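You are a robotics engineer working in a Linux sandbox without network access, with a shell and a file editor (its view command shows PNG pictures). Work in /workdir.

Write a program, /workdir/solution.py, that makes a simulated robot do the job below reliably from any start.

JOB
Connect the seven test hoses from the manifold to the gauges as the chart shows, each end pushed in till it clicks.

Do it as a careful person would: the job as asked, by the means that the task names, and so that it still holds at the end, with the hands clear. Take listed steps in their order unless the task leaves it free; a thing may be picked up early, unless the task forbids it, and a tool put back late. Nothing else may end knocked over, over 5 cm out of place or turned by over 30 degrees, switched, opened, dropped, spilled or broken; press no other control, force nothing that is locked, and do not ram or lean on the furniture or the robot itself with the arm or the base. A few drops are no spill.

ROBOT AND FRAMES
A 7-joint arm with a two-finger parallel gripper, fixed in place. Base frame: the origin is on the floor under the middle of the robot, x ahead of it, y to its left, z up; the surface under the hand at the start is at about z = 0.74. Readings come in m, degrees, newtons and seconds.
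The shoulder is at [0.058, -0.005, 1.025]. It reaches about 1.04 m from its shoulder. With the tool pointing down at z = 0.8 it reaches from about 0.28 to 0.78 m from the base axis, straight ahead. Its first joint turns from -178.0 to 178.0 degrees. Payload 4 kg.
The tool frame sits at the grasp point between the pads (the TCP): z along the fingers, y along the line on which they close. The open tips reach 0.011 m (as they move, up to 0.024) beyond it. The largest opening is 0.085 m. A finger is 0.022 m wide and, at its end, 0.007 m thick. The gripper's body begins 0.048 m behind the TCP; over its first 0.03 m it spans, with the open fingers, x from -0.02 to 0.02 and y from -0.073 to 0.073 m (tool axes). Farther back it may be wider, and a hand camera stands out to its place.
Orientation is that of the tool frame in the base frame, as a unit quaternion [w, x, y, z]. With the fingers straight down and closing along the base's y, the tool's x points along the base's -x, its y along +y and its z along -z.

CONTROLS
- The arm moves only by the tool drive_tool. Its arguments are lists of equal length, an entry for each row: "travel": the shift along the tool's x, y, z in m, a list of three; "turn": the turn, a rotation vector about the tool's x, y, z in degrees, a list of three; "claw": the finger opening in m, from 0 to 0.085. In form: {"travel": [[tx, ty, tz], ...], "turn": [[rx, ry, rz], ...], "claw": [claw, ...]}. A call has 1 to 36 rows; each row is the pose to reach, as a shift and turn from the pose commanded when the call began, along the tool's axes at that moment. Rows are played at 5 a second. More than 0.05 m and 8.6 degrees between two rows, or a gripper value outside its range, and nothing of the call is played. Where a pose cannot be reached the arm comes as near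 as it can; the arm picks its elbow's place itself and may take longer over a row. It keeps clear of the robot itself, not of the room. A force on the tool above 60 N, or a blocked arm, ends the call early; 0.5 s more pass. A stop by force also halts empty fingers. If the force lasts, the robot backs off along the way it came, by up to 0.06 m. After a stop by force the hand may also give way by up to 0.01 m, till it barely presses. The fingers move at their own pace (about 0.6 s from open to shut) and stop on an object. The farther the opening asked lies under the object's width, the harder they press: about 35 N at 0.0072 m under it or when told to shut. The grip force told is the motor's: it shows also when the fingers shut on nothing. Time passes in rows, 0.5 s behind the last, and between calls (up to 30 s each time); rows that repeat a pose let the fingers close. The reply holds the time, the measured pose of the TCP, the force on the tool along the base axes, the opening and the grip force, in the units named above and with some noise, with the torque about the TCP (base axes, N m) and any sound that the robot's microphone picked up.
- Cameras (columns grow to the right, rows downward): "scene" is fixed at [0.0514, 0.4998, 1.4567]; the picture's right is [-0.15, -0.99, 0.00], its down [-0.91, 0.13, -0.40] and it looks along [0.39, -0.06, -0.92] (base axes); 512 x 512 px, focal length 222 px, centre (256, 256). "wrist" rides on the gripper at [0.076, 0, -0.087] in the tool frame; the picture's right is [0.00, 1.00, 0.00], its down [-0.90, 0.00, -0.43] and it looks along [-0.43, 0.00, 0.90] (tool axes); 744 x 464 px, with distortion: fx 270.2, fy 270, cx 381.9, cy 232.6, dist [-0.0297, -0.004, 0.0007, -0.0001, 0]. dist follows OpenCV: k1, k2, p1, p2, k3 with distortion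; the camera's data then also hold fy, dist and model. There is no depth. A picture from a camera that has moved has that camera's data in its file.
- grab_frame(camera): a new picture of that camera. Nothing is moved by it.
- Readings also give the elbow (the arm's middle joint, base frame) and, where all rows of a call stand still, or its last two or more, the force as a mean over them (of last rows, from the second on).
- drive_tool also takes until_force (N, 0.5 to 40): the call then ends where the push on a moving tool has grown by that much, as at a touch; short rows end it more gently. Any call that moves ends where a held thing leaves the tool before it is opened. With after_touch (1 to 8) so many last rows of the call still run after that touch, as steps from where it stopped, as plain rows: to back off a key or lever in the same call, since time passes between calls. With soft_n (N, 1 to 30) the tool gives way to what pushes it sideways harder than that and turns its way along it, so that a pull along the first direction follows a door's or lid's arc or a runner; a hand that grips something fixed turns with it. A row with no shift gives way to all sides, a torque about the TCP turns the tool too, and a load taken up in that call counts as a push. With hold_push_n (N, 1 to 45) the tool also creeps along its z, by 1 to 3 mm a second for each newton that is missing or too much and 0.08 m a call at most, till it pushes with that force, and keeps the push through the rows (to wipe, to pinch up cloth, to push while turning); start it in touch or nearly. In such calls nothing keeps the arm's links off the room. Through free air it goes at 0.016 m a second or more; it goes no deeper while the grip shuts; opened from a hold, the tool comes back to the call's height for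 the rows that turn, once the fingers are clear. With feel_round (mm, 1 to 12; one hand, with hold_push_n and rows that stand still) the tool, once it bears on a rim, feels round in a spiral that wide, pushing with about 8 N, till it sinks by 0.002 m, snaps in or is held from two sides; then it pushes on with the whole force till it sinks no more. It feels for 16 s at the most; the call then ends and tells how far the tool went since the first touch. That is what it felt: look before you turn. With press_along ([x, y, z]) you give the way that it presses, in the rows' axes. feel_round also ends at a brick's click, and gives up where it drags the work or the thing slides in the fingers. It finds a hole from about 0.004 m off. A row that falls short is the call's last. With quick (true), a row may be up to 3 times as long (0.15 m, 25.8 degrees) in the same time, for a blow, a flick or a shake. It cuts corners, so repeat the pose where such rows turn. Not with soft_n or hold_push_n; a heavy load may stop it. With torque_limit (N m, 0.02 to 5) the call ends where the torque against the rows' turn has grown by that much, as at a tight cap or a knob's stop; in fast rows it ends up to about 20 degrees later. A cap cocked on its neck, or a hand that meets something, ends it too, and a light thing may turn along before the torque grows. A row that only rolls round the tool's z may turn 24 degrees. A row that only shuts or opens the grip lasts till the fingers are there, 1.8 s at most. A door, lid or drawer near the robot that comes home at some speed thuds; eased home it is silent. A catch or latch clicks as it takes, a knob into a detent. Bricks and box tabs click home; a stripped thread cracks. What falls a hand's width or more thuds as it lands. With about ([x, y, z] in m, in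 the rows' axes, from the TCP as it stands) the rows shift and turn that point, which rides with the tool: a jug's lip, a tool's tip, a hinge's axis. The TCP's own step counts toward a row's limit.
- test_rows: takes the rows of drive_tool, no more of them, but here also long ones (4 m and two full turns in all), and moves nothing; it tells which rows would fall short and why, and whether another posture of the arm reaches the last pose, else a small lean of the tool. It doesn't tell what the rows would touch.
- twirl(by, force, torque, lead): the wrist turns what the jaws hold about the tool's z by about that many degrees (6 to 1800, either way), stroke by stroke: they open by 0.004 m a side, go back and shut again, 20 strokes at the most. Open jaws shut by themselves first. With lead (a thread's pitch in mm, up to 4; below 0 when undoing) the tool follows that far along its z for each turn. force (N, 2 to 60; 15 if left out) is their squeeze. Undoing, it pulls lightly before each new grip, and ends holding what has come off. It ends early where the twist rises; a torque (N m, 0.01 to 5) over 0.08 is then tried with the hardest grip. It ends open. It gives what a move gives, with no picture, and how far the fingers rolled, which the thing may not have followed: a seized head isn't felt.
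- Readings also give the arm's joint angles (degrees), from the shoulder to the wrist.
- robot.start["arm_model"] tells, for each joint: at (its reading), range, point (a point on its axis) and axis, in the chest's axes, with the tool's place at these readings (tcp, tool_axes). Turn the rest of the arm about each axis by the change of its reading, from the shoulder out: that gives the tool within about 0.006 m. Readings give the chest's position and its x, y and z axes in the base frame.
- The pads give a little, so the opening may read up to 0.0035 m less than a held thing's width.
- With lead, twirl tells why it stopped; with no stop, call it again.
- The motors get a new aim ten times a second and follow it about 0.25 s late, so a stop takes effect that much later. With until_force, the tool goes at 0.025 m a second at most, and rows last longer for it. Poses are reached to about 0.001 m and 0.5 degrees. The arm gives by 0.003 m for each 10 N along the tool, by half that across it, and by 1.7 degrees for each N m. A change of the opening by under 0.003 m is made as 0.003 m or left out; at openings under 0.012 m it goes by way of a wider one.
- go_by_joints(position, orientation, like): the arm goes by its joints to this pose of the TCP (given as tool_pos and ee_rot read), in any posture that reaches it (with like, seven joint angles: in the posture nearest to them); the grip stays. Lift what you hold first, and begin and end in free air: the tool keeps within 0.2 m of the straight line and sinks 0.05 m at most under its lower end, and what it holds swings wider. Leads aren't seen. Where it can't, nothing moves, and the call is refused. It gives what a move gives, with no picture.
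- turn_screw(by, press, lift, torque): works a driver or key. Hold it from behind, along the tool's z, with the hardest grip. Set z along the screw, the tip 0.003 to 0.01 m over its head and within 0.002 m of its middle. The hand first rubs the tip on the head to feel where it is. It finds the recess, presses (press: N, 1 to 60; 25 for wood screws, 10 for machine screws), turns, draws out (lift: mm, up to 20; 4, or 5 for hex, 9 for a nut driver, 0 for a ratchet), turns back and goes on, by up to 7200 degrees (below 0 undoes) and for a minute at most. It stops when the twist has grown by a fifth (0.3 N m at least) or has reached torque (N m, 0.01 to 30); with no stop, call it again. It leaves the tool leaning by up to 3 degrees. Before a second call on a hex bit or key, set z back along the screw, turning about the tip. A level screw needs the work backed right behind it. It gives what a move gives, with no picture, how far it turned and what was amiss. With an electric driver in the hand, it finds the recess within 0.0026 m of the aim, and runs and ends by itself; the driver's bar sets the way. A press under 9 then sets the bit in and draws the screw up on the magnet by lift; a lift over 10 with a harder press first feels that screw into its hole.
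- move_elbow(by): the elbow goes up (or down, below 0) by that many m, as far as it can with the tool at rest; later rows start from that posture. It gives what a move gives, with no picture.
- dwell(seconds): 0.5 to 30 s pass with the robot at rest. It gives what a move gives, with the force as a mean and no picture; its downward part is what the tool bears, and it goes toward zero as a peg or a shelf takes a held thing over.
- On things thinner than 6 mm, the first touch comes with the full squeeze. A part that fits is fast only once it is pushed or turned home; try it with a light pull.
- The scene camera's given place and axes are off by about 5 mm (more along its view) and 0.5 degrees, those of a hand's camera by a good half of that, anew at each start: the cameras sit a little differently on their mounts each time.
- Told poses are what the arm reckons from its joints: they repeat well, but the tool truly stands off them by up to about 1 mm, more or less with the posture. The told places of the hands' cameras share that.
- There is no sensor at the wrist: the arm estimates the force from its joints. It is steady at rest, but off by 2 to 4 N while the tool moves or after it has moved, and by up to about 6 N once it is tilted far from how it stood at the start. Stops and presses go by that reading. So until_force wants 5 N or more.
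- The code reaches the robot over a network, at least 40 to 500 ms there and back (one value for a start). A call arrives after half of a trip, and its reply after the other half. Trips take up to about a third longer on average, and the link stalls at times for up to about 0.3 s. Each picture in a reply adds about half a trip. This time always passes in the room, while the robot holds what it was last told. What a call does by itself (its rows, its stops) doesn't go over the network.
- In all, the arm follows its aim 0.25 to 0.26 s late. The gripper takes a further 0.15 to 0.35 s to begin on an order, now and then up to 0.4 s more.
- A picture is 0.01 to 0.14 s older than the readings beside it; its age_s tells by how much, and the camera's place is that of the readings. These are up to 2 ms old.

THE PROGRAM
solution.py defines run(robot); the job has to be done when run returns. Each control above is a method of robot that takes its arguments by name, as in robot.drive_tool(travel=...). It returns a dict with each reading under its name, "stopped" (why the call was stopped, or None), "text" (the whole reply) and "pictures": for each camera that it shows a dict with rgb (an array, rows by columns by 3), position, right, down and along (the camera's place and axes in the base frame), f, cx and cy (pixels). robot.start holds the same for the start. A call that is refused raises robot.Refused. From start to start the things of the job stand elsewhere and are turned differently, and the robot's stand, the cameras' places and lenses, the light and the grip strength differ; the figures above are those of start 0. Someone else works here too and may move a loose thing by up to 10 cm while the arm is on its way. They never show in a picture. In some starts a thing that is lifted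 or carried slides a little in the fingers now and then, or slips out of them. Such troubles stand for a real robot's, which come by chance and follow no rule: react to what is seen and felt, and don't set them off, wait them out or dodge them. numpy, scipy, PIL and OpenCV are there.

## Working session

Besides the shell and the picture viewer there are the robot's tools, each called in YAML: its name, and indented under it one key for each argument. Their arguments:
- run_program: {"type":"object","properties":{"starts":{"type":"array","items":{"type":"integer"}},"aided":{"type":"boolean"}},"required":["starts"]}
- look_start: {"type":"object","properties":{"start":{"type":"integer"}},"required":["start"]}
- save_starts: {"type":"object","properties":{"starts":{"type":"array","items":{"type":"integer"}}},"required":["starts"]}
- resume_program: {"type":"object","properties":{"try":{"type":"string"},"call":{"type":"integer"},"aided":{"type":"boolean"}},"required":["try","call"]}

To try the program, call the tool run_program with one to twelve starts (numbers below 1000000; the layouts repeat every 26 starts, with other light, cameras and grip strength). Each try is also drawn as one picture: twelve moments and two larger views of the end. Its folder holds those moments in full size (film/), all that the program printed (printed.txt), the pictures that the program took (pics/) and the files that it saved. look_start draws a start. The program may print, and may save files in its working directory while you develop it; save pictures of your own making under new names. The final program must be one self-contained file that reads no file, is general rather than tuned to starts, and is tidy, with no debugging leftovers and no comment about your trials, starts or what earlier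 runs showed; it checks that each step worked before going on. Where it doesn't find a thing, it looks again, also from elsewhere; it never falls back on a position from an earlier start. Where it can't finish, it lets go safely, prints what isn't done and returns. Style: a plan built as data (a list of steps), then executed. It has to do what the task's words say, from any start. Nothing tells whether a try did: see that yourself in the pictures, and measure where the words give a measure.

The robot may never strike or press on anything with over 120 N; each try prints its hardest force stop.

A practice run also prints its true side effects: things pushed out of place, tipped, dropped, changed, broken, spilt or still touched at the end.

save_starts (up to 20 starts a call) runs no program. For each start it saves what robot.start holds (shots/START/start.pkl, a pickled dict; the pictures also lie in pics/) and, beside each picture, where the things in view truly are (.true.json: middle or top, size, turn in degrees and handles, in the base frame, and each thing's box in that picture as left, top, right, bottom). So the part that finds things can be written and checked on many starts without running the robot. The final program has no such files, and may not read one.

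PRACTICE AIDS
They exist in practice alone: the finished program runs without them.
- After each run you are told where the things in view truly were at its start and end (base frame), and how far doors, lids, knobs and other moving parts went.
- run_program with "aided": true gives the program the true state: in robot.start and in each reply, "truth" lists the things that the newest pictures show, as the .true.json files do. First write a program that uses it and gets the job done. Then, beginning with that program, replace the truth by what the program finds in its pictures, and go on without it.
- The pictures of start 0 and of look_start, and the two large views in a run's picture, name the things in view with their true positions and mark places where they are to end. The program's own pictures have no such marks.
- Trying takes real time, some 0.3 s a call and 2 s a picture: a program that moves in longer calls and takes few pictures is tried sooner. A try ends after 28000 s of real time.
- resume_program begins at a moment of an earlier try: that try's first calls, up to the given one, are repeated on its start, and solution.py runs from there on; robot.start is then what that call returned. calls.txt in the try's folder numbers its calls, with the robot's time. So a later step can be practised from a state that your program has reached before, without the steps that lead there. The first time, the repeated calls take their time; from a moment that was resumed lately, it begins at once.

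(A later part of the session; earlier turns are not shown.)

```bash
cd /workdir && wc -l src/*.py && cat src/a_base.py src/b_arm.py
```

```text
  125 src/a_base.py
  180 src/b_arm.py
   86 src/c_picture.py
  116 src/d_bench.py
  225 src/e1_hose.py
   52 src/e2_grasp.py
  125 src/f_room.py
   94 src/g_motion.py
  151 src/h_finder.py
  316 src/i_hands.py
  203 src/j_plugger.py
  115 src/k_job.py
 1788 total
"""Connect the seven test hoses from the manifold to the gauges as the chart shows.

The bench frame has its origin on the table under the manifold's middle port,
x along the ports from A to G, y toward the gauges and z up.
"""
from collections import namedtuple
from functools import partial
from itertools import product

import cv2
import numpy as np
from scipy import ndimage, optimize, spatial
from scipy.spatial.transform import Rotation

TABLE = 0.74
PORT_HEIGHT = 0.042
PORT_PITCH = 0.045
GAUGE_ROW = 0.13
TABLE_EDGE = -0.165
HOSE_LENGTH = 0.336
MAST = np.array([-0.053, 0.177, 1.52])
HUES = {"red": 3, "orange": 28, "yellow": 71, "green": 142, "blue": 245}

# The chart: for each hose, its manifold port and its gauge.
CHART = {"red": ("A", "RELIEF"), "blue": ("B", "HIGH"), "yellow": ("C", "TOOL"), "green": ("D", "LOW"),
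         "white": ("E", "INLET"), "orange": ("F", "PILOT"), "black": ("G", "RETURN")}
PORTS = [*"ABCDEFG", "HIGH", "LOW", "RELIEF", "PILOT", "TOOL", "RETURN", "INLET"]
ENDS = {colour: [PORTS.index(name) for name in names] for colour, names in CHART.items()}

UP = np.array([0.0, 0.0, 1.0])
Pose = namedtuple("Pose", "p R")
Plug = namedtuple("Plug", "centre way score")
Hose = namedtuple("Hose", "points seen plugs")


class Setback(Exception):
    """A step did not work out and may be tried again."""


# ---------------------------------------------------------------- geometry

def unit(v):
    v = np.asarray(v, float)
    return v / np.maximum(np.linalg.norm(v, axis=-1, keepdims=True), 1e-12)


def dot(a, b):
    return (a * b).sum(-1)


def heading(angle):
    """Level unit vectors for angles in radians."""
    return np.stack([np.cos(angle), np.sin(angle), np.zeros_like(angle)], -1)


def at_height(points, height):
    """Points moved up or down to a height over the table."""
    return points * [1, 1, 0] + (TABLE + height) * UP


def turn(axis, degrees):
    return Rotation.from_rotvec(np.radians(degrees) * unit(axis)).as_matrix()


def frame(z, x):
    """Axes (as columns) with the given z, and x as near as can be to the given one."""
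    z = unit(z)
    x = unit(x - z * dot(x, z)[..., None])
    return np.stack([x, np.cross(z, x), np.broadcast_to(z, x.shape)], -1)


def shifted(pose, by):
    return Pose(pose.p + by, pose.R)


def between(a, b, step=0.04, degrees=8.0):
    """Poses from a (left out) to b, no farther apart than the given step and turn."""
    w = Rotation.from_matrix(a.R.T @ b.R).as_rotvec()
    n = int(np.ceil(max(np.linalg.norm(b.p - a.p) / step, np.degrees(np.linalg.norm(w)) / degrees, 0.5)))
    return [Pose(a.p + (b.p - a.p) * k / n, a.R @ Rotation.from_rotvec(w * k / n).as_matrix())
            for k in range(1, n + 1)]


def through(start, poses, step=0.04, degrees=8.0):
    rows = []
    for pose in poses:
        rows += between(rows[-1] if rows else start, pose, step, degrees)
    return rows


def pick_out(poses, k):
    return Pose(poses.p[k], poses.R[k])


def stacked(poses):
    return Pose(np.array([pose.p for pose in poses]), np.array([pose.R for pose in poses]))


def combinations(*choices):
    """Every combination of the choices, as one flat array for each."""
    return [values.ravel() for values in np.meshgrid(*choices)]


def over(value, limit):
    return np.maximum(value - limit, 0)


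def curve(start, out, end, back):
    """Points on a smooth curve that leaves start by out and arrives at end against back."""
    t = np.linspace(0, 1, 60)[:, None]
    return (1 - t) ** 3 * start + 3 * t * (1 - t) * ((1 - t) * (start + out) + t * (end + back)) + t ** 3 * end


def read_pose(reply):
    w, x, y, z = reply["ee_rot"]
    return Pose(np.array(reply["tool_pos"], float), Rotation.from_quat([x, y, z, w]).as_matrix())


def lattice(centre, ex, ey, half_x, half_y, step):
    """A grid of points in a plane, as rows along ey and columns along ex."""
    nx, ny = round(half_x / step), round(half_y / step)
    ys, xs = np.mgrid[-ny:ny + 1, -nx:nx + 1] * step
    return centre + xs[..., None] * ex + ys[..., None] * ey


# ---------------------------------------------------------------- the arm

class Kinematics:
    """The arm's joints, for many postures at once."""

    def __init__(self, start):
        model = start["arm_model"]
        axes, origin = np.array(start["chest axes"]).T, np.array(start["chest position"])
        self.zero = np.radians(model["at"])
        self.limit = np.radians(model["range"])
        self.points = np.array(model["point"]) @ axes.T + origin
        self.axes = unit(np.array(model["axis"]) @ axes.T)
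        self.tool = Pose(axes @ model["tcp"] + origin, axes @ np.array(model["tool_axes"]).T)

    def forward(self, q):
        R, t = np.broadcast_to(np.eye(3), (len(q), 3, 3)), np.zeros((len(q), 3))
        points, axes = [], []
        for i, (point, axis) in enumerate(zip(self.points, self.axes)):
            points.append(R @ point + t)
            axes.append(R @ axis)
            R = R @ Rotation.from_rotvec((q[:, i, None] - self.zero[i]) * axis).as_matrix()
            t = points[-1] - R @ point
        return R @ self.tool.p + t, R @ self.tool.R, np.stack(points, 1), np.stack(axes, 1)

    def mast_gap(self, q):
        """How far the arm's links stay from the mast on the pedestal and from its head."""
        tcp, _, points, _ = self.forward(q)
        corners = [points[:, 1], points[:, 3], points[:, 5], tcp]
        links = np.concatenate([np.linspace(a, b, 12) for a, b in zip(corners, corners[1:])])
        pole = np.linalg.norm((links - MAST)[..., :2], axis=-1) - 0.09
        return np.minimum(pole, np.linalg.norm(links - MAST - [0.04, 0, 0], axis=-1) - 0.125).min(0)

    def solve(self, p, R, margin=4.0):
        """Elbow-up postures for tool poses, and whether they reach them within the limits.

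        Toward the mast, the elbow swivels so that the arm reaches around it.
        """
        wrist = p - 0.31 * R[:, :, 2] - self.points[0]
        q = np.tile([0.0, 0.6, 0.0, 1.4, 0.0, 1.0, 0.0], (len(p), 1))
        bearing = np.arctan2(wrist[:, 1], wrist[:, 0])
        swivel = -np.clip(2 * (bearing - np.radians(80)), 0, np.radians(85))
        q[:, 0], q[:, 2] = bearing + swivel / 2, swivel
        axes = self.forward(q)[3]
        tool_z, forearm = R[:, :, 2], -axes[:, 4]
        hinge = unit(np.cross(forearm, tool_z))
        q[:, 4] = np.arctan2(dot(np.cross(axes[:, 5], hinge), axes[:, 4]), dot(axes[:, 5], hinge))
        q[:, 5] = np.arccos(np.clip(dot(forearm, tool_z), -1, 1))
        _, now, _, axes = self.forward(q)
        q[:, 6] = np.arctan2(dot(np.cross(now[:, :, 0], R[:, :, 0]), axes[:, 6]), dot(now[:, :, 0], R[:, :, 0]))
        low, high = (self.limit + np.radians([margin, -margin])).T
        low[3] = np.radians(12 + margin)
        for k in range(24):
            q = np.clip(q, low, high)
            tcp, now, points, axes = self.forward(q)
            error = np.hstack([p - tcp, 0.3 * Rotation.from_matrix(R @ now.transpose(0, 2, 1)).as_rotvec()])
            if k == 23:
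                break
            J = np.concatenate([np.cross(axes, tcp[:, None] - points), 0.3 * axes], 2)
            drift = np.zeros_like(q)
            drift[:, 2] = 0.3 * (swivel - q[:, 2]) * (k < 14)
            for _ in range(2):
                rest = error - np.einsum("nj,njk->nk", drift, J)
                gram = J.transpose(0, 2, 1) @ J + 2e-4 * np.eye(6)
                step = drift + (J @ np.linalg.solve(gram, rest[..., None]))[..., 0]
                free = ~(((q <= low) & (step < 0)) | ((q >= high) & (step > 0)))
                J, drift = J * free[..., None], drift * free
            q = q + step * np.minimum(1, 0.4 / np.maximum(abs(step).max(1, keepdims=True), 1e-9))
        return q, (np.linalg.norm(error, axis=1) < 0.002) & (abs(q[:, 2] - swivel) < np.radians(50)) & (self.mast_gap(q) > 0)


class Arm:
    """Moves the tool through poses given in the base frame and takes pictures."""

    def __init__(self, robot):
        self.robot = robot
        self.joints = Kinematics(robot.start)
        self.reply = robot.start
        self.aim = read_pose(robot.start)
        self.claw = 0.085
        self.clicks = self.pops = 0
        self.mount = np.zeros(6)
        self.balance = np.ones(3, np.float32)
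        self.eyes = []
        self._note_eye(Picture(robot.start["pictures"]["wrist"]))

    @property
    def pose(self):
        return read_pose(self.reply)

    @property
    def posture(self):
        return np.radians(self.reply["joint angles"])

    @property
    def force(self):
        return np.array(self.reply.get("mean force", self.reply["wrist_force"]))

    @property
    def opening(self):
        return self.reply["opening"]

    def _listen(self, reply):
        sounds = " ".join(line for line in reply["text"].splitlines() if line.startswith("heard"))
        self.clicks += "snap" in sounds or "click" in sounds
        self.pops += sounds.count("pop")
        if "pop" in sounds:
            self.aim = self.pose
            raise Setback("a plug was pulled out of its port")

    def _note(self, reply):
        self.reply = reply
        self._listen(reply)

    def _note_eye(self, picture):
        """Keep the hand camera's told pose in the tool frame, as a median over the pictures."""
        tool = self.pose
        self.eyes.append(np.c_[tool.R.T @ picture.told.R, tool.R.T @ (picture.told.p - tool.p)])
        eye = np.median(self.eyes, 0)
        self.eye = Pose(eye[:, 3], Rotation.from_matrix(eye[:, :3]).as_matrix())

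    def _rows(self, rows):
        return {"travel": [(self.aim.R.T @ (row.p - self.aim.p)).tolist() for row in rows],
                "turn": [Rotation.from_matrix(self.aim.R.T @ row.R).as_rotvec(degrees=True).tolist() for row in rows],
                "claw": [self.claw] * len(rows)}

    def move(self, *poses, claw=None, step=0.03, degrees=7.0, rest=0):
        """Go straight through the poses."""
        if claw is not None:
            self.claw = float(claw)
        rows = through(self.aim, poses or [self.aim], step, degrees)
        rows += rows[-1:] * rest
        while rows:
            part, rows = rows[:20], rows[20:]
            self._note(self.robot.drive_tool(**self._rows(part)))
            self.aim = part[-1]
            if self.reply["stopped"] or "out of reach" in self.reply["text"]:
                self.aim = self.pose
                raise Setback("the hand was stopped or fell short")

    def feel(self, shift, force, step):
        """Go straight by a shift, or till the hand meets something. Tells whether it did."""
        rows = between(self.aim, shifted(self.aim, shift), max(step, np.linalg.norm(shift) / 30))
        self._note(self.robot.drive_tool(**self._rows(rows), until_force=force))
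        if "out of reach" in self.reply["text"]:
            self.aim = self.pose
            raise Setback("the hand fell short")
        gone = unit(shift) * dot(self.pose.p - self.aim.p, unit(shift))
        self.aim = shifted(self.aim, gone) if self.reply["stopped"] else rows[-1]
        return bool(self.reply["stopped"])

    def swing(self, pose, posture):
        """Go to a pose in free air by the joints."""
        x, y, z, w = Rotation.from_matrix(pose.R).as_quat()
        try:
            self._note(self.robot.go_by_joints(position=pose.p.tolist(), orientation=[w, x, y, z],
                                               like=np.degrees(posture).tolist()))
        except self.robot.Refused:
            raise Setback("the arm found no way to a pose") from None
        self.aim = pose
        if self.reply["stopped"] or np.linalg.norm(self.pose.p - pose.p) > 0.005:
            self.aim = self.pose
            raise Setback("the arm was stopped on its way")

    def wait(self, seconds):
        self._note(self.robot.dwell(seconds=seconds))

    def look(self, camera="wrist"):
        reply = self.robot.grab_frame(camera=camera)
        self._listen(reply)
        picture = Picture(reply["pictures"][camera])
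        if camera == "wrist":
            self._note_eye(picture)
            axes = picture.told.R @ self.eye.R.T
            picture.tool = Pose(picture.told.p - axes @ self.eye.p, axes)
            picture.rgb *= self.balance
            picture.remount(self.mount)
            picture.hide_fingers(self.opening)
        return picture
```

```bash
cd /workdir && cat src/i_hands.py
```

```text
# ---------------------------------------------------------------- handling hoses

# A handle is a plug, or a stretch of hose at some length along it.
Choice = namedtuple("Choice", "cost handle grasp along")
# A stop is a place (bench frame) for the held handle, or for the tip that hangs from it.
Stop = namedtuple("Stop", "place hanging pause", defaults=(False, 0))
LANE = -0.08
# The grasps that are weighed up, as choices for each field with the best one first.
PLUG_GRASPS = Grasp(np.radians([56, 45, 35, 20, 10, 0, -10]),
                    np.radians([0, -8, 8, -16, 16, -30, 30, -45, 45, -60, 60, -90, 90, -120, 120, -150, 150, 180]),
                    (0, -0.0012), (0.028, 0.023), [1])
HOSE_GRASPS = Grasp(np.radians([0, 20, -20, 40, -40]), np.radians([0, -30, 30]),
                    (0.014, 0.006, -0.001), (0.045, 0.028, 0.018), [1, -1])


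def hose_needed(ferrule, plug):
    """The length of hose that joins an upright ferrule to a held plug without a sharp bend."""
    span = plug.centre - 0.055 * plug.way - (ferrule + 0.03 * UP)
    bends = np.arccos(np.clip([unit(span)[..., 2], dot(unit(span), plug.way)], -1, 1))
    return np.linalg.norm(span, axis=-1) + 0.06 + 0.006 * (bends ** 2).sum(0)


class Handler:
    """Picks hoses up, carries them and lays them down."""

    def __init__(self, mover):
        self.arm, self.mover, self.random = mover.arm, mover, mover.random
        self.colour = self.held = self.along = None
        self.curl, self.far_part = 0.0, None

    @property
    def room(self):
        return self.mover.room

    @property
    def bench(self):
        return self.room.bench

    @property
    def anchor(self):
        """The port in which the other end of the held hose is seated, or None."""
        return next(iter(self.room.anchors(self.colour)), None)

    def grasp_costs(self, poses, claw, hoses):
        """What speaks against coming down to tool poses and shutting the fingers there."""
        cost = np.full(len(poses.p), np.inf)
        fits = (self.room.gaps(poses, claw, [])[0] > 0.0005) & (self.mover.reach(poses) < 0.73) & (poses.R[:, 2, 2] < -0.3)
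        if fits.any():
            poses = pick_out(poses, fits)
            stages = [(0, claw), (0, claw - 0.01), (0.012, claw), (0.03, claw), (0.06, claw)]
            solid, fingers, body = np.min([self.room.gaps(shifted(poses, rise * UP), opening, hoses)
                                           for rise, opening in stages], 0)
            strain = np.maximum(*(self.mover.postures(shifted(poses, rise * UP))[1] for rise in (0, 0.06)))
            cost[fits] = (np.where(solid > 0.0005, strain, np.inf) + 500 * over(0.004, fingers) + 100 * over(0.005, body)
                          + 3 * abs(poses.R[:, 2, 1]))
        return cost

    def best_grasp(self, colour, handle, along):
        options = PLUG_GRASPS if along is None else HOSE_GRASPS
        hoses = self.room.others(colour) + [without(self.room.hoses[colour], handle)]
        choices = []
        for claw in options.claw:
            grasps = Grasp(*combinations(*options._replace(claw=claw)))
            cost = (self.grasp_costs(grasp_pose(handle, grasps), claw, hoses) + 0.8 * abs(grasps.tilt - options.tilt[0])
                    + (250 if along is None else 50) * (options.depth[0] - grasps.depth) + 0.5 * np.log(options.claw[0] / claw))
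            k = cost.argmin()
            choices.append(Choice(cost[k], handle, Grasp(*(values[k] for values in grasps)), along))
        return self.cheapest(choices, 0)

    def cheapest(self, choices, chance):
        """The best of the choices; by chance another one gets its turn."""
        return min(choices, key=lambda choice: choice.cost + chance * self.random.random(),
                   default=Choice(np.inf, None, None, None))

    def plug_grasp(self, colour, chance):
        """The best grasp on a free plug of a hose."""
        return self.cheapest([self.best_grasp(colour, settled(plug), None) for plug in self.room.hoses[colour].plugs], chance)

    def hose_grasp(self, colour, chance):
        """The best grasp on a well seen stretch of the hose itself."""
        hose, choices = self.room.hoses[colour], []
        points, ways = hose.points.copy(), unit(np.gradient(hose.points, axis=0))
        points[:, 2] = np.maximum(points[:, 2], TABLE + 0.003)
        for k in range(22 if self.room.anchors(colour) else 4, len(points) - 4, 3):
            if hose.seen[k - 2:k + 3].min() > 0.3 and hose.seen[:k].mean() > 0.3:
                choice = self.best_grasp(colour, Plug(points[k], ways[k], 0), HOSE_LENGTH * k / (len(points) - 1))
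                choices.append(choice._replace(cost=choice.cost + 8 * abs(choice.along - 0.26)))
        return self.cheapest(choices, chance)

    def pick(self, colour, choice, pictures):
        """Shut the fingers on a hose as chosen, after a last look at it."""
        arm, (_, handle, grasp, along) = self.arm, choice
        self.mover.travel(shifted(grasp_pose(handle, grasp), 0.06 * UP))
        picture = arm.look()
        arm.aim = picture.tool
        if along is None:
            handle = fit_plug(pictures + [picture], colour, handle, 0.5, 300)
            in_view = picture.shows(picture.project(handle.centre + np.outer([-0.03, 0, 0.02], handle.way))).all()
            if in_view and fit_plug([picture], colour, handle, 0.15).score < 0.55 * handle.score:
                raise Setback(f"the {colour} plug is no longer where it was")
            handle = settled(handle)
        pose = grasp_pose(handle, grasp)
        pose = shifted(pose, over(0.0005, self.room.gaps(stacked([pose]), grasp.claw, [])[0][0]) * UP)
        arm.move(shifted(pose, 0.025 * UP), claw=grasp.claw)
        if arm.feel(-(0.025 if along is None else 0.027) * UP, 8, 0.004) and arm.pose.p[2] > pose.p[2] + 0.002:
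            raise Setback("the fingers came down on something")
        held = in_tool(handle, arm.pose)
        arm.move(claw=0, rest=1)
        if not (0.0125 < arm.opening < 0.0195 if along is None else 0.0015 < arm.opening < 0.006):
            raise Setback(f"the fingers did not get hold of the {colour} hose")
        self.colour, self.held, self.along = colour, held, along
        points, _, _ = hose = self.room.hoses[colour]
        self.curl = np.clip((points.mean(0) - handle.centre) @ pose.R[:, 1] / 0.03, -1, 1)
        far = points[::-1] if np.linalg.norm(points[0] - handle.centre) < np.linalg.norm(points[-1] - handle.centre) else points
        self.far_part = Hose(far[:16], None, without(hose, handle).plugs)

    def resting_place(self, length, aside=False):
        """Where the held handle can lie flat with a length of hose behind it, and the hand has room around it."""
        arm, bench, room = self.arm, self.bench, self.room
        hoses, here = room.others(self.colour) + [self.far_part], at_height(in_base(self.held, arm.pose).centre, 0.0075)
        radius, bearing = combinations(np.linspace(0.14, 0.8, 14) ** 2, np.radians(np.arange(0, 360, 15)))
        spots = np.vstack([here, here + radius[:, None] * heading(bearing)])
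        turns = np.radians(np.arange(0, 360, 15)) + np.arctan2(arm.pose.R[0, 1], -arm.pose.R[1, 1])
        plugs = Plug(*np.broadcast_arrays(spots, heading(turns)[:, None]), 1)
        lines = plugs.centre[:, :, None] + np.linspace(0.02, -length, 12)[:, None] * plugs.way[:, :, None]
        x, y, _ = np.moveaxis(bench.local(lines), -1, 0)
        cost = (50 * over(0.012 + 0.12 * length, hose_gap(lines, hoses)).mean(2) + 40 * over(TABLE_EDGE + 0.05, y).max(2)
                + (2 if aside else 5) * np.linalg.norm(spots - here, axis=1) + aside * 15 * over(0.06, y).mean(2))
        cost[((abs(x) < 0.2) & (y > -0.05) | (abs(x) > 0.46) | (y < TABLE_EDGE + 0.02) | (y > 0.23)).any(2)] = np.inf
        if self.anchor is not None:
            root = room.ferrule(self.anchor)
            span = (plugs.centre - root) * [1, 1, 0]
            cost += (60 * over(0.14, np.linalg.norm(span, axis=2)) + 150 * over(hose_needed(root, plugs), 0.29)
                     + 4 * over(0.5, dot(unit(span), plugs.way)))
        taking, laying = grasp_pose(plugs, SQUARE), holding(self.held, tip_of(plugs) + 0.012 * UP, plugs.way, UP)
        cost[(self.mover.reach(laying) > 0.71) | (abs(self.mover.reach(taking) - 0.485) > 0.225)] = np.inf
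        body = taking.p[:, :, None] + np.array([[0, 0, -0.07], [0, 0, -0.14], [0, 0, -0.21]]) @ np.swapaxes(taking.R, 2, 3)
        cost += 100 * over(0.047, np.minimum(room.solid_gap(body), hose_gap(body, hoses) + 0.01)).max(2)
        cost[0, 0] -= 0.6
        best = np.repeat(np.arange(len(turns)), 10), np.argsort(cost, axis=1)[:, :10].ravel()
        taking, laying = pick_out(taking, best), pick_out(laying, best)
        cost = (cost[best] + self.grasp_costs(laying, 0.024, hoses) + 0.5 * abs(self.mover.postures(laying)[0] - arm.posture).max(1)
                + self.grasp_costs(taking, 0.024, hoses).clip(0, 2 if aside else np.inf))
        if not np.isfinite(cost.min()):
            raise Setback("there is no place to lay a hose down")
        return Plug(plugs.centre[best][cost.argmin()], plugs.way[best][cost.argmin()], 1)

    def square(self):
        """Press the held plug flat on the table in a light grip and turn the hand about it, which sets it in the fingers."""
        arm, plug = self.arm, self.resting_place(0.06)
        flat = holding(self.held, tip_of(plug), plug.way, UP)
        if len(between(arm.aim, flat, 0.003, 3)) > 1:
            arm.move(shifted(arm.aim, 0.035 * UP))
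            if np.linalg.norm(flat.p - arm.aim.p) < 0.22:
                self.mover.travel(shifted(flat, 0.03 * UP), self.colour)
            else:
                self.carry_to(shifted(flat, 0.03 * UP), self.bench.local(plug.centre - 0.15 * plug.way))
            arm.feel(-0.031 * UP, 6, 0.004)
            if arm.pose.p[2] > flat.p[2] + 0.007:
                raise Setback("the plug came down on something")
        plug = plug._replace(centre=at_height(plug.centre, np.interp(arm.opening, [0.0148, 0.0173], [0.0087, 0.0075])))
        tilts = np.linspace(np.arctan2(self.held.way[2], self.held.way[0]), SQUARE.tilt, 7)
        arm.move(claw=arm.opening - 0.0012, rest=1)
        arm.move(*(grasp_pose(plug, SQUARE._replace(tilt=tilt, depth=depth))
                   for tilt, depth in zip([*tilts, SQUARE.tilt], [*np.linspace(0.0004, 0.001, 7), 0.002])), degrees=5)
        arm.move(claw=0, rest=1)
        self.held = in_tool(plug, arm.pose)
        arm.move(shifted(arm.aim, 0.04 * UP))
        if arm.opening < 0.0125:
            raise Setback("the plug slipped out of the fingers")

    def hanging_tip(self, axes):
        """Where the far tip of a lifted hose hangs, from the TCP."""
        centre, way = axes @ self.held.centre, axes @ self.held.way
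        if self.along is not None:
            return centre - self.tail() * UP
        under = unit(axes[..., 2] - way * dot(axes[..., 2], way)[:, None])
        back = 0.055 + 0.035 * np.minimum(np.linalg.norm(way[:, :2], axis=1, keepdims=True), 0.7)
        return centre + back * unit((under - way) * [1, 1, 0]) - (0.348 + 0.06 * way[:, 2:]) * UP

    def tail(self):
        """How much of a loose hose hangs from the fingers when they lift it."""
        return HOSE_LENGTH if self.along is None else 0.02 + max(HOSE_LENGTH - self.along, self.along)

    def stop_poses(self, stop, axes, count=70):
        """Poses for a stop with the hand turned about as given, their postures and what speaks against them."""
        room, random, place = self.room, self.random, self.bench.world(stop.place)
        size = np.linspace(0, 1, count)[:, None]
        axes = Rotation.from_rotvec(0.5 * size * random.normal(0, 1, (count, 3))).as_matrix() @ axes
        stray = size * random.normal(0, 0.05, (count, 1)) * self.mover.inward(place) * (stop.place[2] > 0.02 and not stop.pause)
        poses = Pose(place + stray - (self.hanging_tip(axes) if stop.hanging else axes @ self.held.centre), axes)
        taut = 0
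        if self.anchor is not None:
            lead, root = (self.along or HOSE_LENGTH + 0.02) - 0.03, room.ferrule(self.anchor)
            span = poses.p + axes @ self.held.centre - root
            poses = shifted(poses, -over(np.linalg.norm(span, axis=1, keepdims=True), lead - 0.015) * unit(span))
            taut = 60 * over(hose_needed(root, in_base(self.held, poses)), lead - 0.035)
        q, strain = self.mover.postures(poses)
        solid, *soft = room.gaps(poses, self.arm.opening, room.others(self.colour))
        return poses, q, (strain + taut + 30 * np.linalg.norm(stray, axis=1) + 60 * over(0.02, np.min(soft, 0))
                          + 6 * over(axes[:, 2, 2], -0.55) + np.where(solid < 0.008, np.inf, 0))

    def carry(self, stops, goal):
        """Go by way of the stops to a pose, turning the hand on the way as arm and hose allow."""
        arm, last = self.arm, (stacked([goal]), *self.mover.postures(stacked([goal])))
        shares = np.minimum(np.linspace(0, 1, len(stops) + 1)[1:, None] * len(stops) / max(len(stops) - 2, 1), 1)
        turns = arm.joints.forward(arm.posture + shares * (last[1][0] - arm.posture))[1]
        layers = [self.stop_poses(stop, axes) for stop, axes in zip(stops, turns)] + [last]
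        totals, before, ways = np.zeros(1), arm.posture[None], [[]]
        for (_, q, cost), stop in zip(layers, [Stop(None), *stops]):
            steps = totals + np.square(q[:, None] - before) @ [1, 1, 1, 1, 1, 2, 0.5] * (1 + 3 * stop.pause)
            totals, before = steps.min(1) + cost, q
            ways = [ways[parent] + [k] for k, parent in enumerate(steps.argmin(1))]
        if not np.isfinite(totals.min()):
            raise Setback("there is no way to carry a hose")
        for (poses, q, _), k, stop in zip(layers, ways[totals.argmin()], [*stops, Stop(None)]):
            arm.swing(pick_out(poses, k), q[k])
            if stop.pause:
                arm.wait(stop.pause)
            if arm.opening < 0.001:
                raise Setback("a hose slipped out of the fingers")

    def place_of(self, pose):
        return self.bench.local(in_base(self.held, pose).centre)

    def landing_stops(self, landing):
        """Stops that lift the hose till it hangs, lead it around the fixtures and set its far tip on a spot."""
        x, y, z = self.place_of(self.arm.pose)
        stops = [Stop([x, y, max(z, 0.6 * self.tail())])]
        corners = [[np.sign(x) * max(abs(x), 0.25) if y > -0.05 else x, max(y, LANE)], landing[:2]]
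        if corners[0][0] * landing[0] < 0.21 * abs(corners[0][0]):
            corners[1:1] = [[np.clip(u, -0.24, 0.24), LANE] for u, v in corners if v > -0.05]
        path = [np.array(corners[0])]
        for corner in corners[1:]:
            path += list(np.linspace(path[-1], corner, int(np.linalg.norm(corner - path[-1]) / 0.18) + 2)[1:])
        stops += [Stop([*point, 0.035], True) for point in path[:-1]]
        return stops + [Stop([*landing[:2], 0.025], True, 2.5), Stop([*landing[:2], -0.02], True)]

    def arching_stops(self, end):
        """Stops that lead the held end of a seated hose between a place and the space above the seated end."""
        root = self.bench.local(self.bench.ports[self.anchor])
        if abs(end[0]) < 0.19 and end[1] > -0.03:
            return [Stop([*end[:2], 0.2]), Stop([*(0.35 * root + 0.65 * end)[:2], 0.275]), Stop([root[0], -0.02, 0.295])]
        return [Stop([(0.2 * root + 0.8 * end)[0], end[1] if end[1] > 0 else min(end[1], LANE), 0.16]),
                Stop([(0.6 * root + 0.4 * end)[0], min(end[1], -0.06) if end[1] < 0 else 0, 0.26])]

    def carry_to(self, goal, landing):
        """Carry the held handle to a pose. The far end of a loose hose is left at the landing (bench frame)."""
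        here, there = self.place_of(self.arm.pose), self.place_of(goal)
        if self.anchor is not None:
            return self.carry(self.arching_stops(here) + self.arching_stops(there)[::-1], goal)
        middle = 0.6 * there + 0.4 * landing
        self.carry(self.landing_stops(landing) + [Stop([*middle[:2], 0.4 * self.tail() + 0.6 * there[2]])], goal)

    def lay_down(self, aside):
        """Lay the held hose down in a free place: near by, or aside for later."""
        arm, room = self.arm, self.room
        arm.move(shifted(arm.aim, 0.04 * UP))
        length = 0.8 * self.tail() if self.anchor is None else 0.06
        plug = self.resting_place(length, aside)
        end = plug.centre - length * plug.way
        self.carry_to(holding(self.held, tip_of(plug) + 0.04 * UP, plug.way, UP), self.bench.local(end))
        arm.feel(-0.04 * UP, 6, 0.005)
        room.hoses[self.colour] = (guessed(np.linspace(end, plug.centre, 40)) if self.anchor is None
                                   else trailing(room.ferrule(self.anchor), plug.centre))
        self.let_go()
        arm.move(shifted(arm.aim, 0.06 * UP))

    def combing_line(self):
        """Where the hand can slide over the table away from the seated end of the held hose: a pose and a shift."""
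        bench, room, root = self.bench, self.room, self.room.ferrule(self.anchor)
        near, bearing, skew = combinations([0.06, 0.08, 0.11, 0.14, 0.18], np.radians(np.arange(0, 360, 10)),
                                           np.radians(np.arange(-75, 76, 15)))
        starts = at_height(root, FINGERTIP + 0.0015) + near[:, None] * heading(bearing)
        shifts = at_height(root, FINGERTIP + 0.0015) + 0.255 * heading(bearing + skew) - starts
        axes = tilted(np.sign(self.held.way[0]) * unit(shifts), np.zeros(len(near)))
        ends = bench.local(starts + shifts)
        cost = (40 * over(np.hypot(near, 0.11) + 0.04, self.along) + 50 * over(LANE, ends[:, 1])
                + 40 * over(0.06, hose_gap(starts + shifts, room.others(self.colour))) + abs(skew))
        cost[(abs(ends[:, 0]) < 0.22) & (ends[:, 1] > -0.06) | (ends[:, 1] > 0.18)] = np.inf
        for share in np.linspace(0, 1, 5):
            cost[room.solid_gap(starts + share * shifts) < 0.025] = np.inf
        best = np.argsort(cost)[:60]
        cost = cost[best] + np.max([self.grasp_costs(Pose(starts[best] + share * shifts[best], axes[best]), 0.012,
                                                     room.others(self.colour)) for share in (0, 0.3, 0.6, 1)], 0)
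        if not np.isfinite(cost.min()):
            raise Setback("there is no room to draw a hose out")
        k = best[cost.argmin()]
        return Pose(starts[k], axes[k]), shifts[k]

    def comb(self):
        """Let a hose that is seated at one end run through the fingers, which draws its free plug out onto the table."""
        arm, root = self.arm, self.room.ferrule(self.anchor)
        start, shift = self.combing_line()
        arm.move(claw=0.0035, rest=1)
        here, there = self.place_of(arm.pose), self.place_of(start)
        self.carry([Stop([*place[:2], 0.2]) for place in (here, there)], shifted(start, 0.05 * UP))
        arm.feel(-0.053 * UP, 8, 0.005)
        arm.move(shifted(arm.aim, 0.0015 * UP), claw=0.009, rest=2)
        arm.feel(shift, 12, 0.01)
        self.room.hoses[self.colour] = trailing(root, at_height(arm.pose.p, 0.008))
        self.let_go()
        arm.move(shifted(arm.aim, 0.08 * UP))

    def give_up(self):
        """Open the fingers on a hose that cannot be laid down, and note where it is to be looked for."""
        below = at_height(self.arm.pose.p, 0)
        self.room.hoses[self.colour] = (guessed(below + 0.07 * heading(np.linspace(0, 2 * np.pi, 40))) if self.anchor is None
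                                        else trailing(self.room.ferrule(self.anchor), below))
        self.let_go()

    def let_go(self, claw=READY):
        self.colour = self.held = self.along = None
        self.arm.move(claw=claw, rest=1)
```

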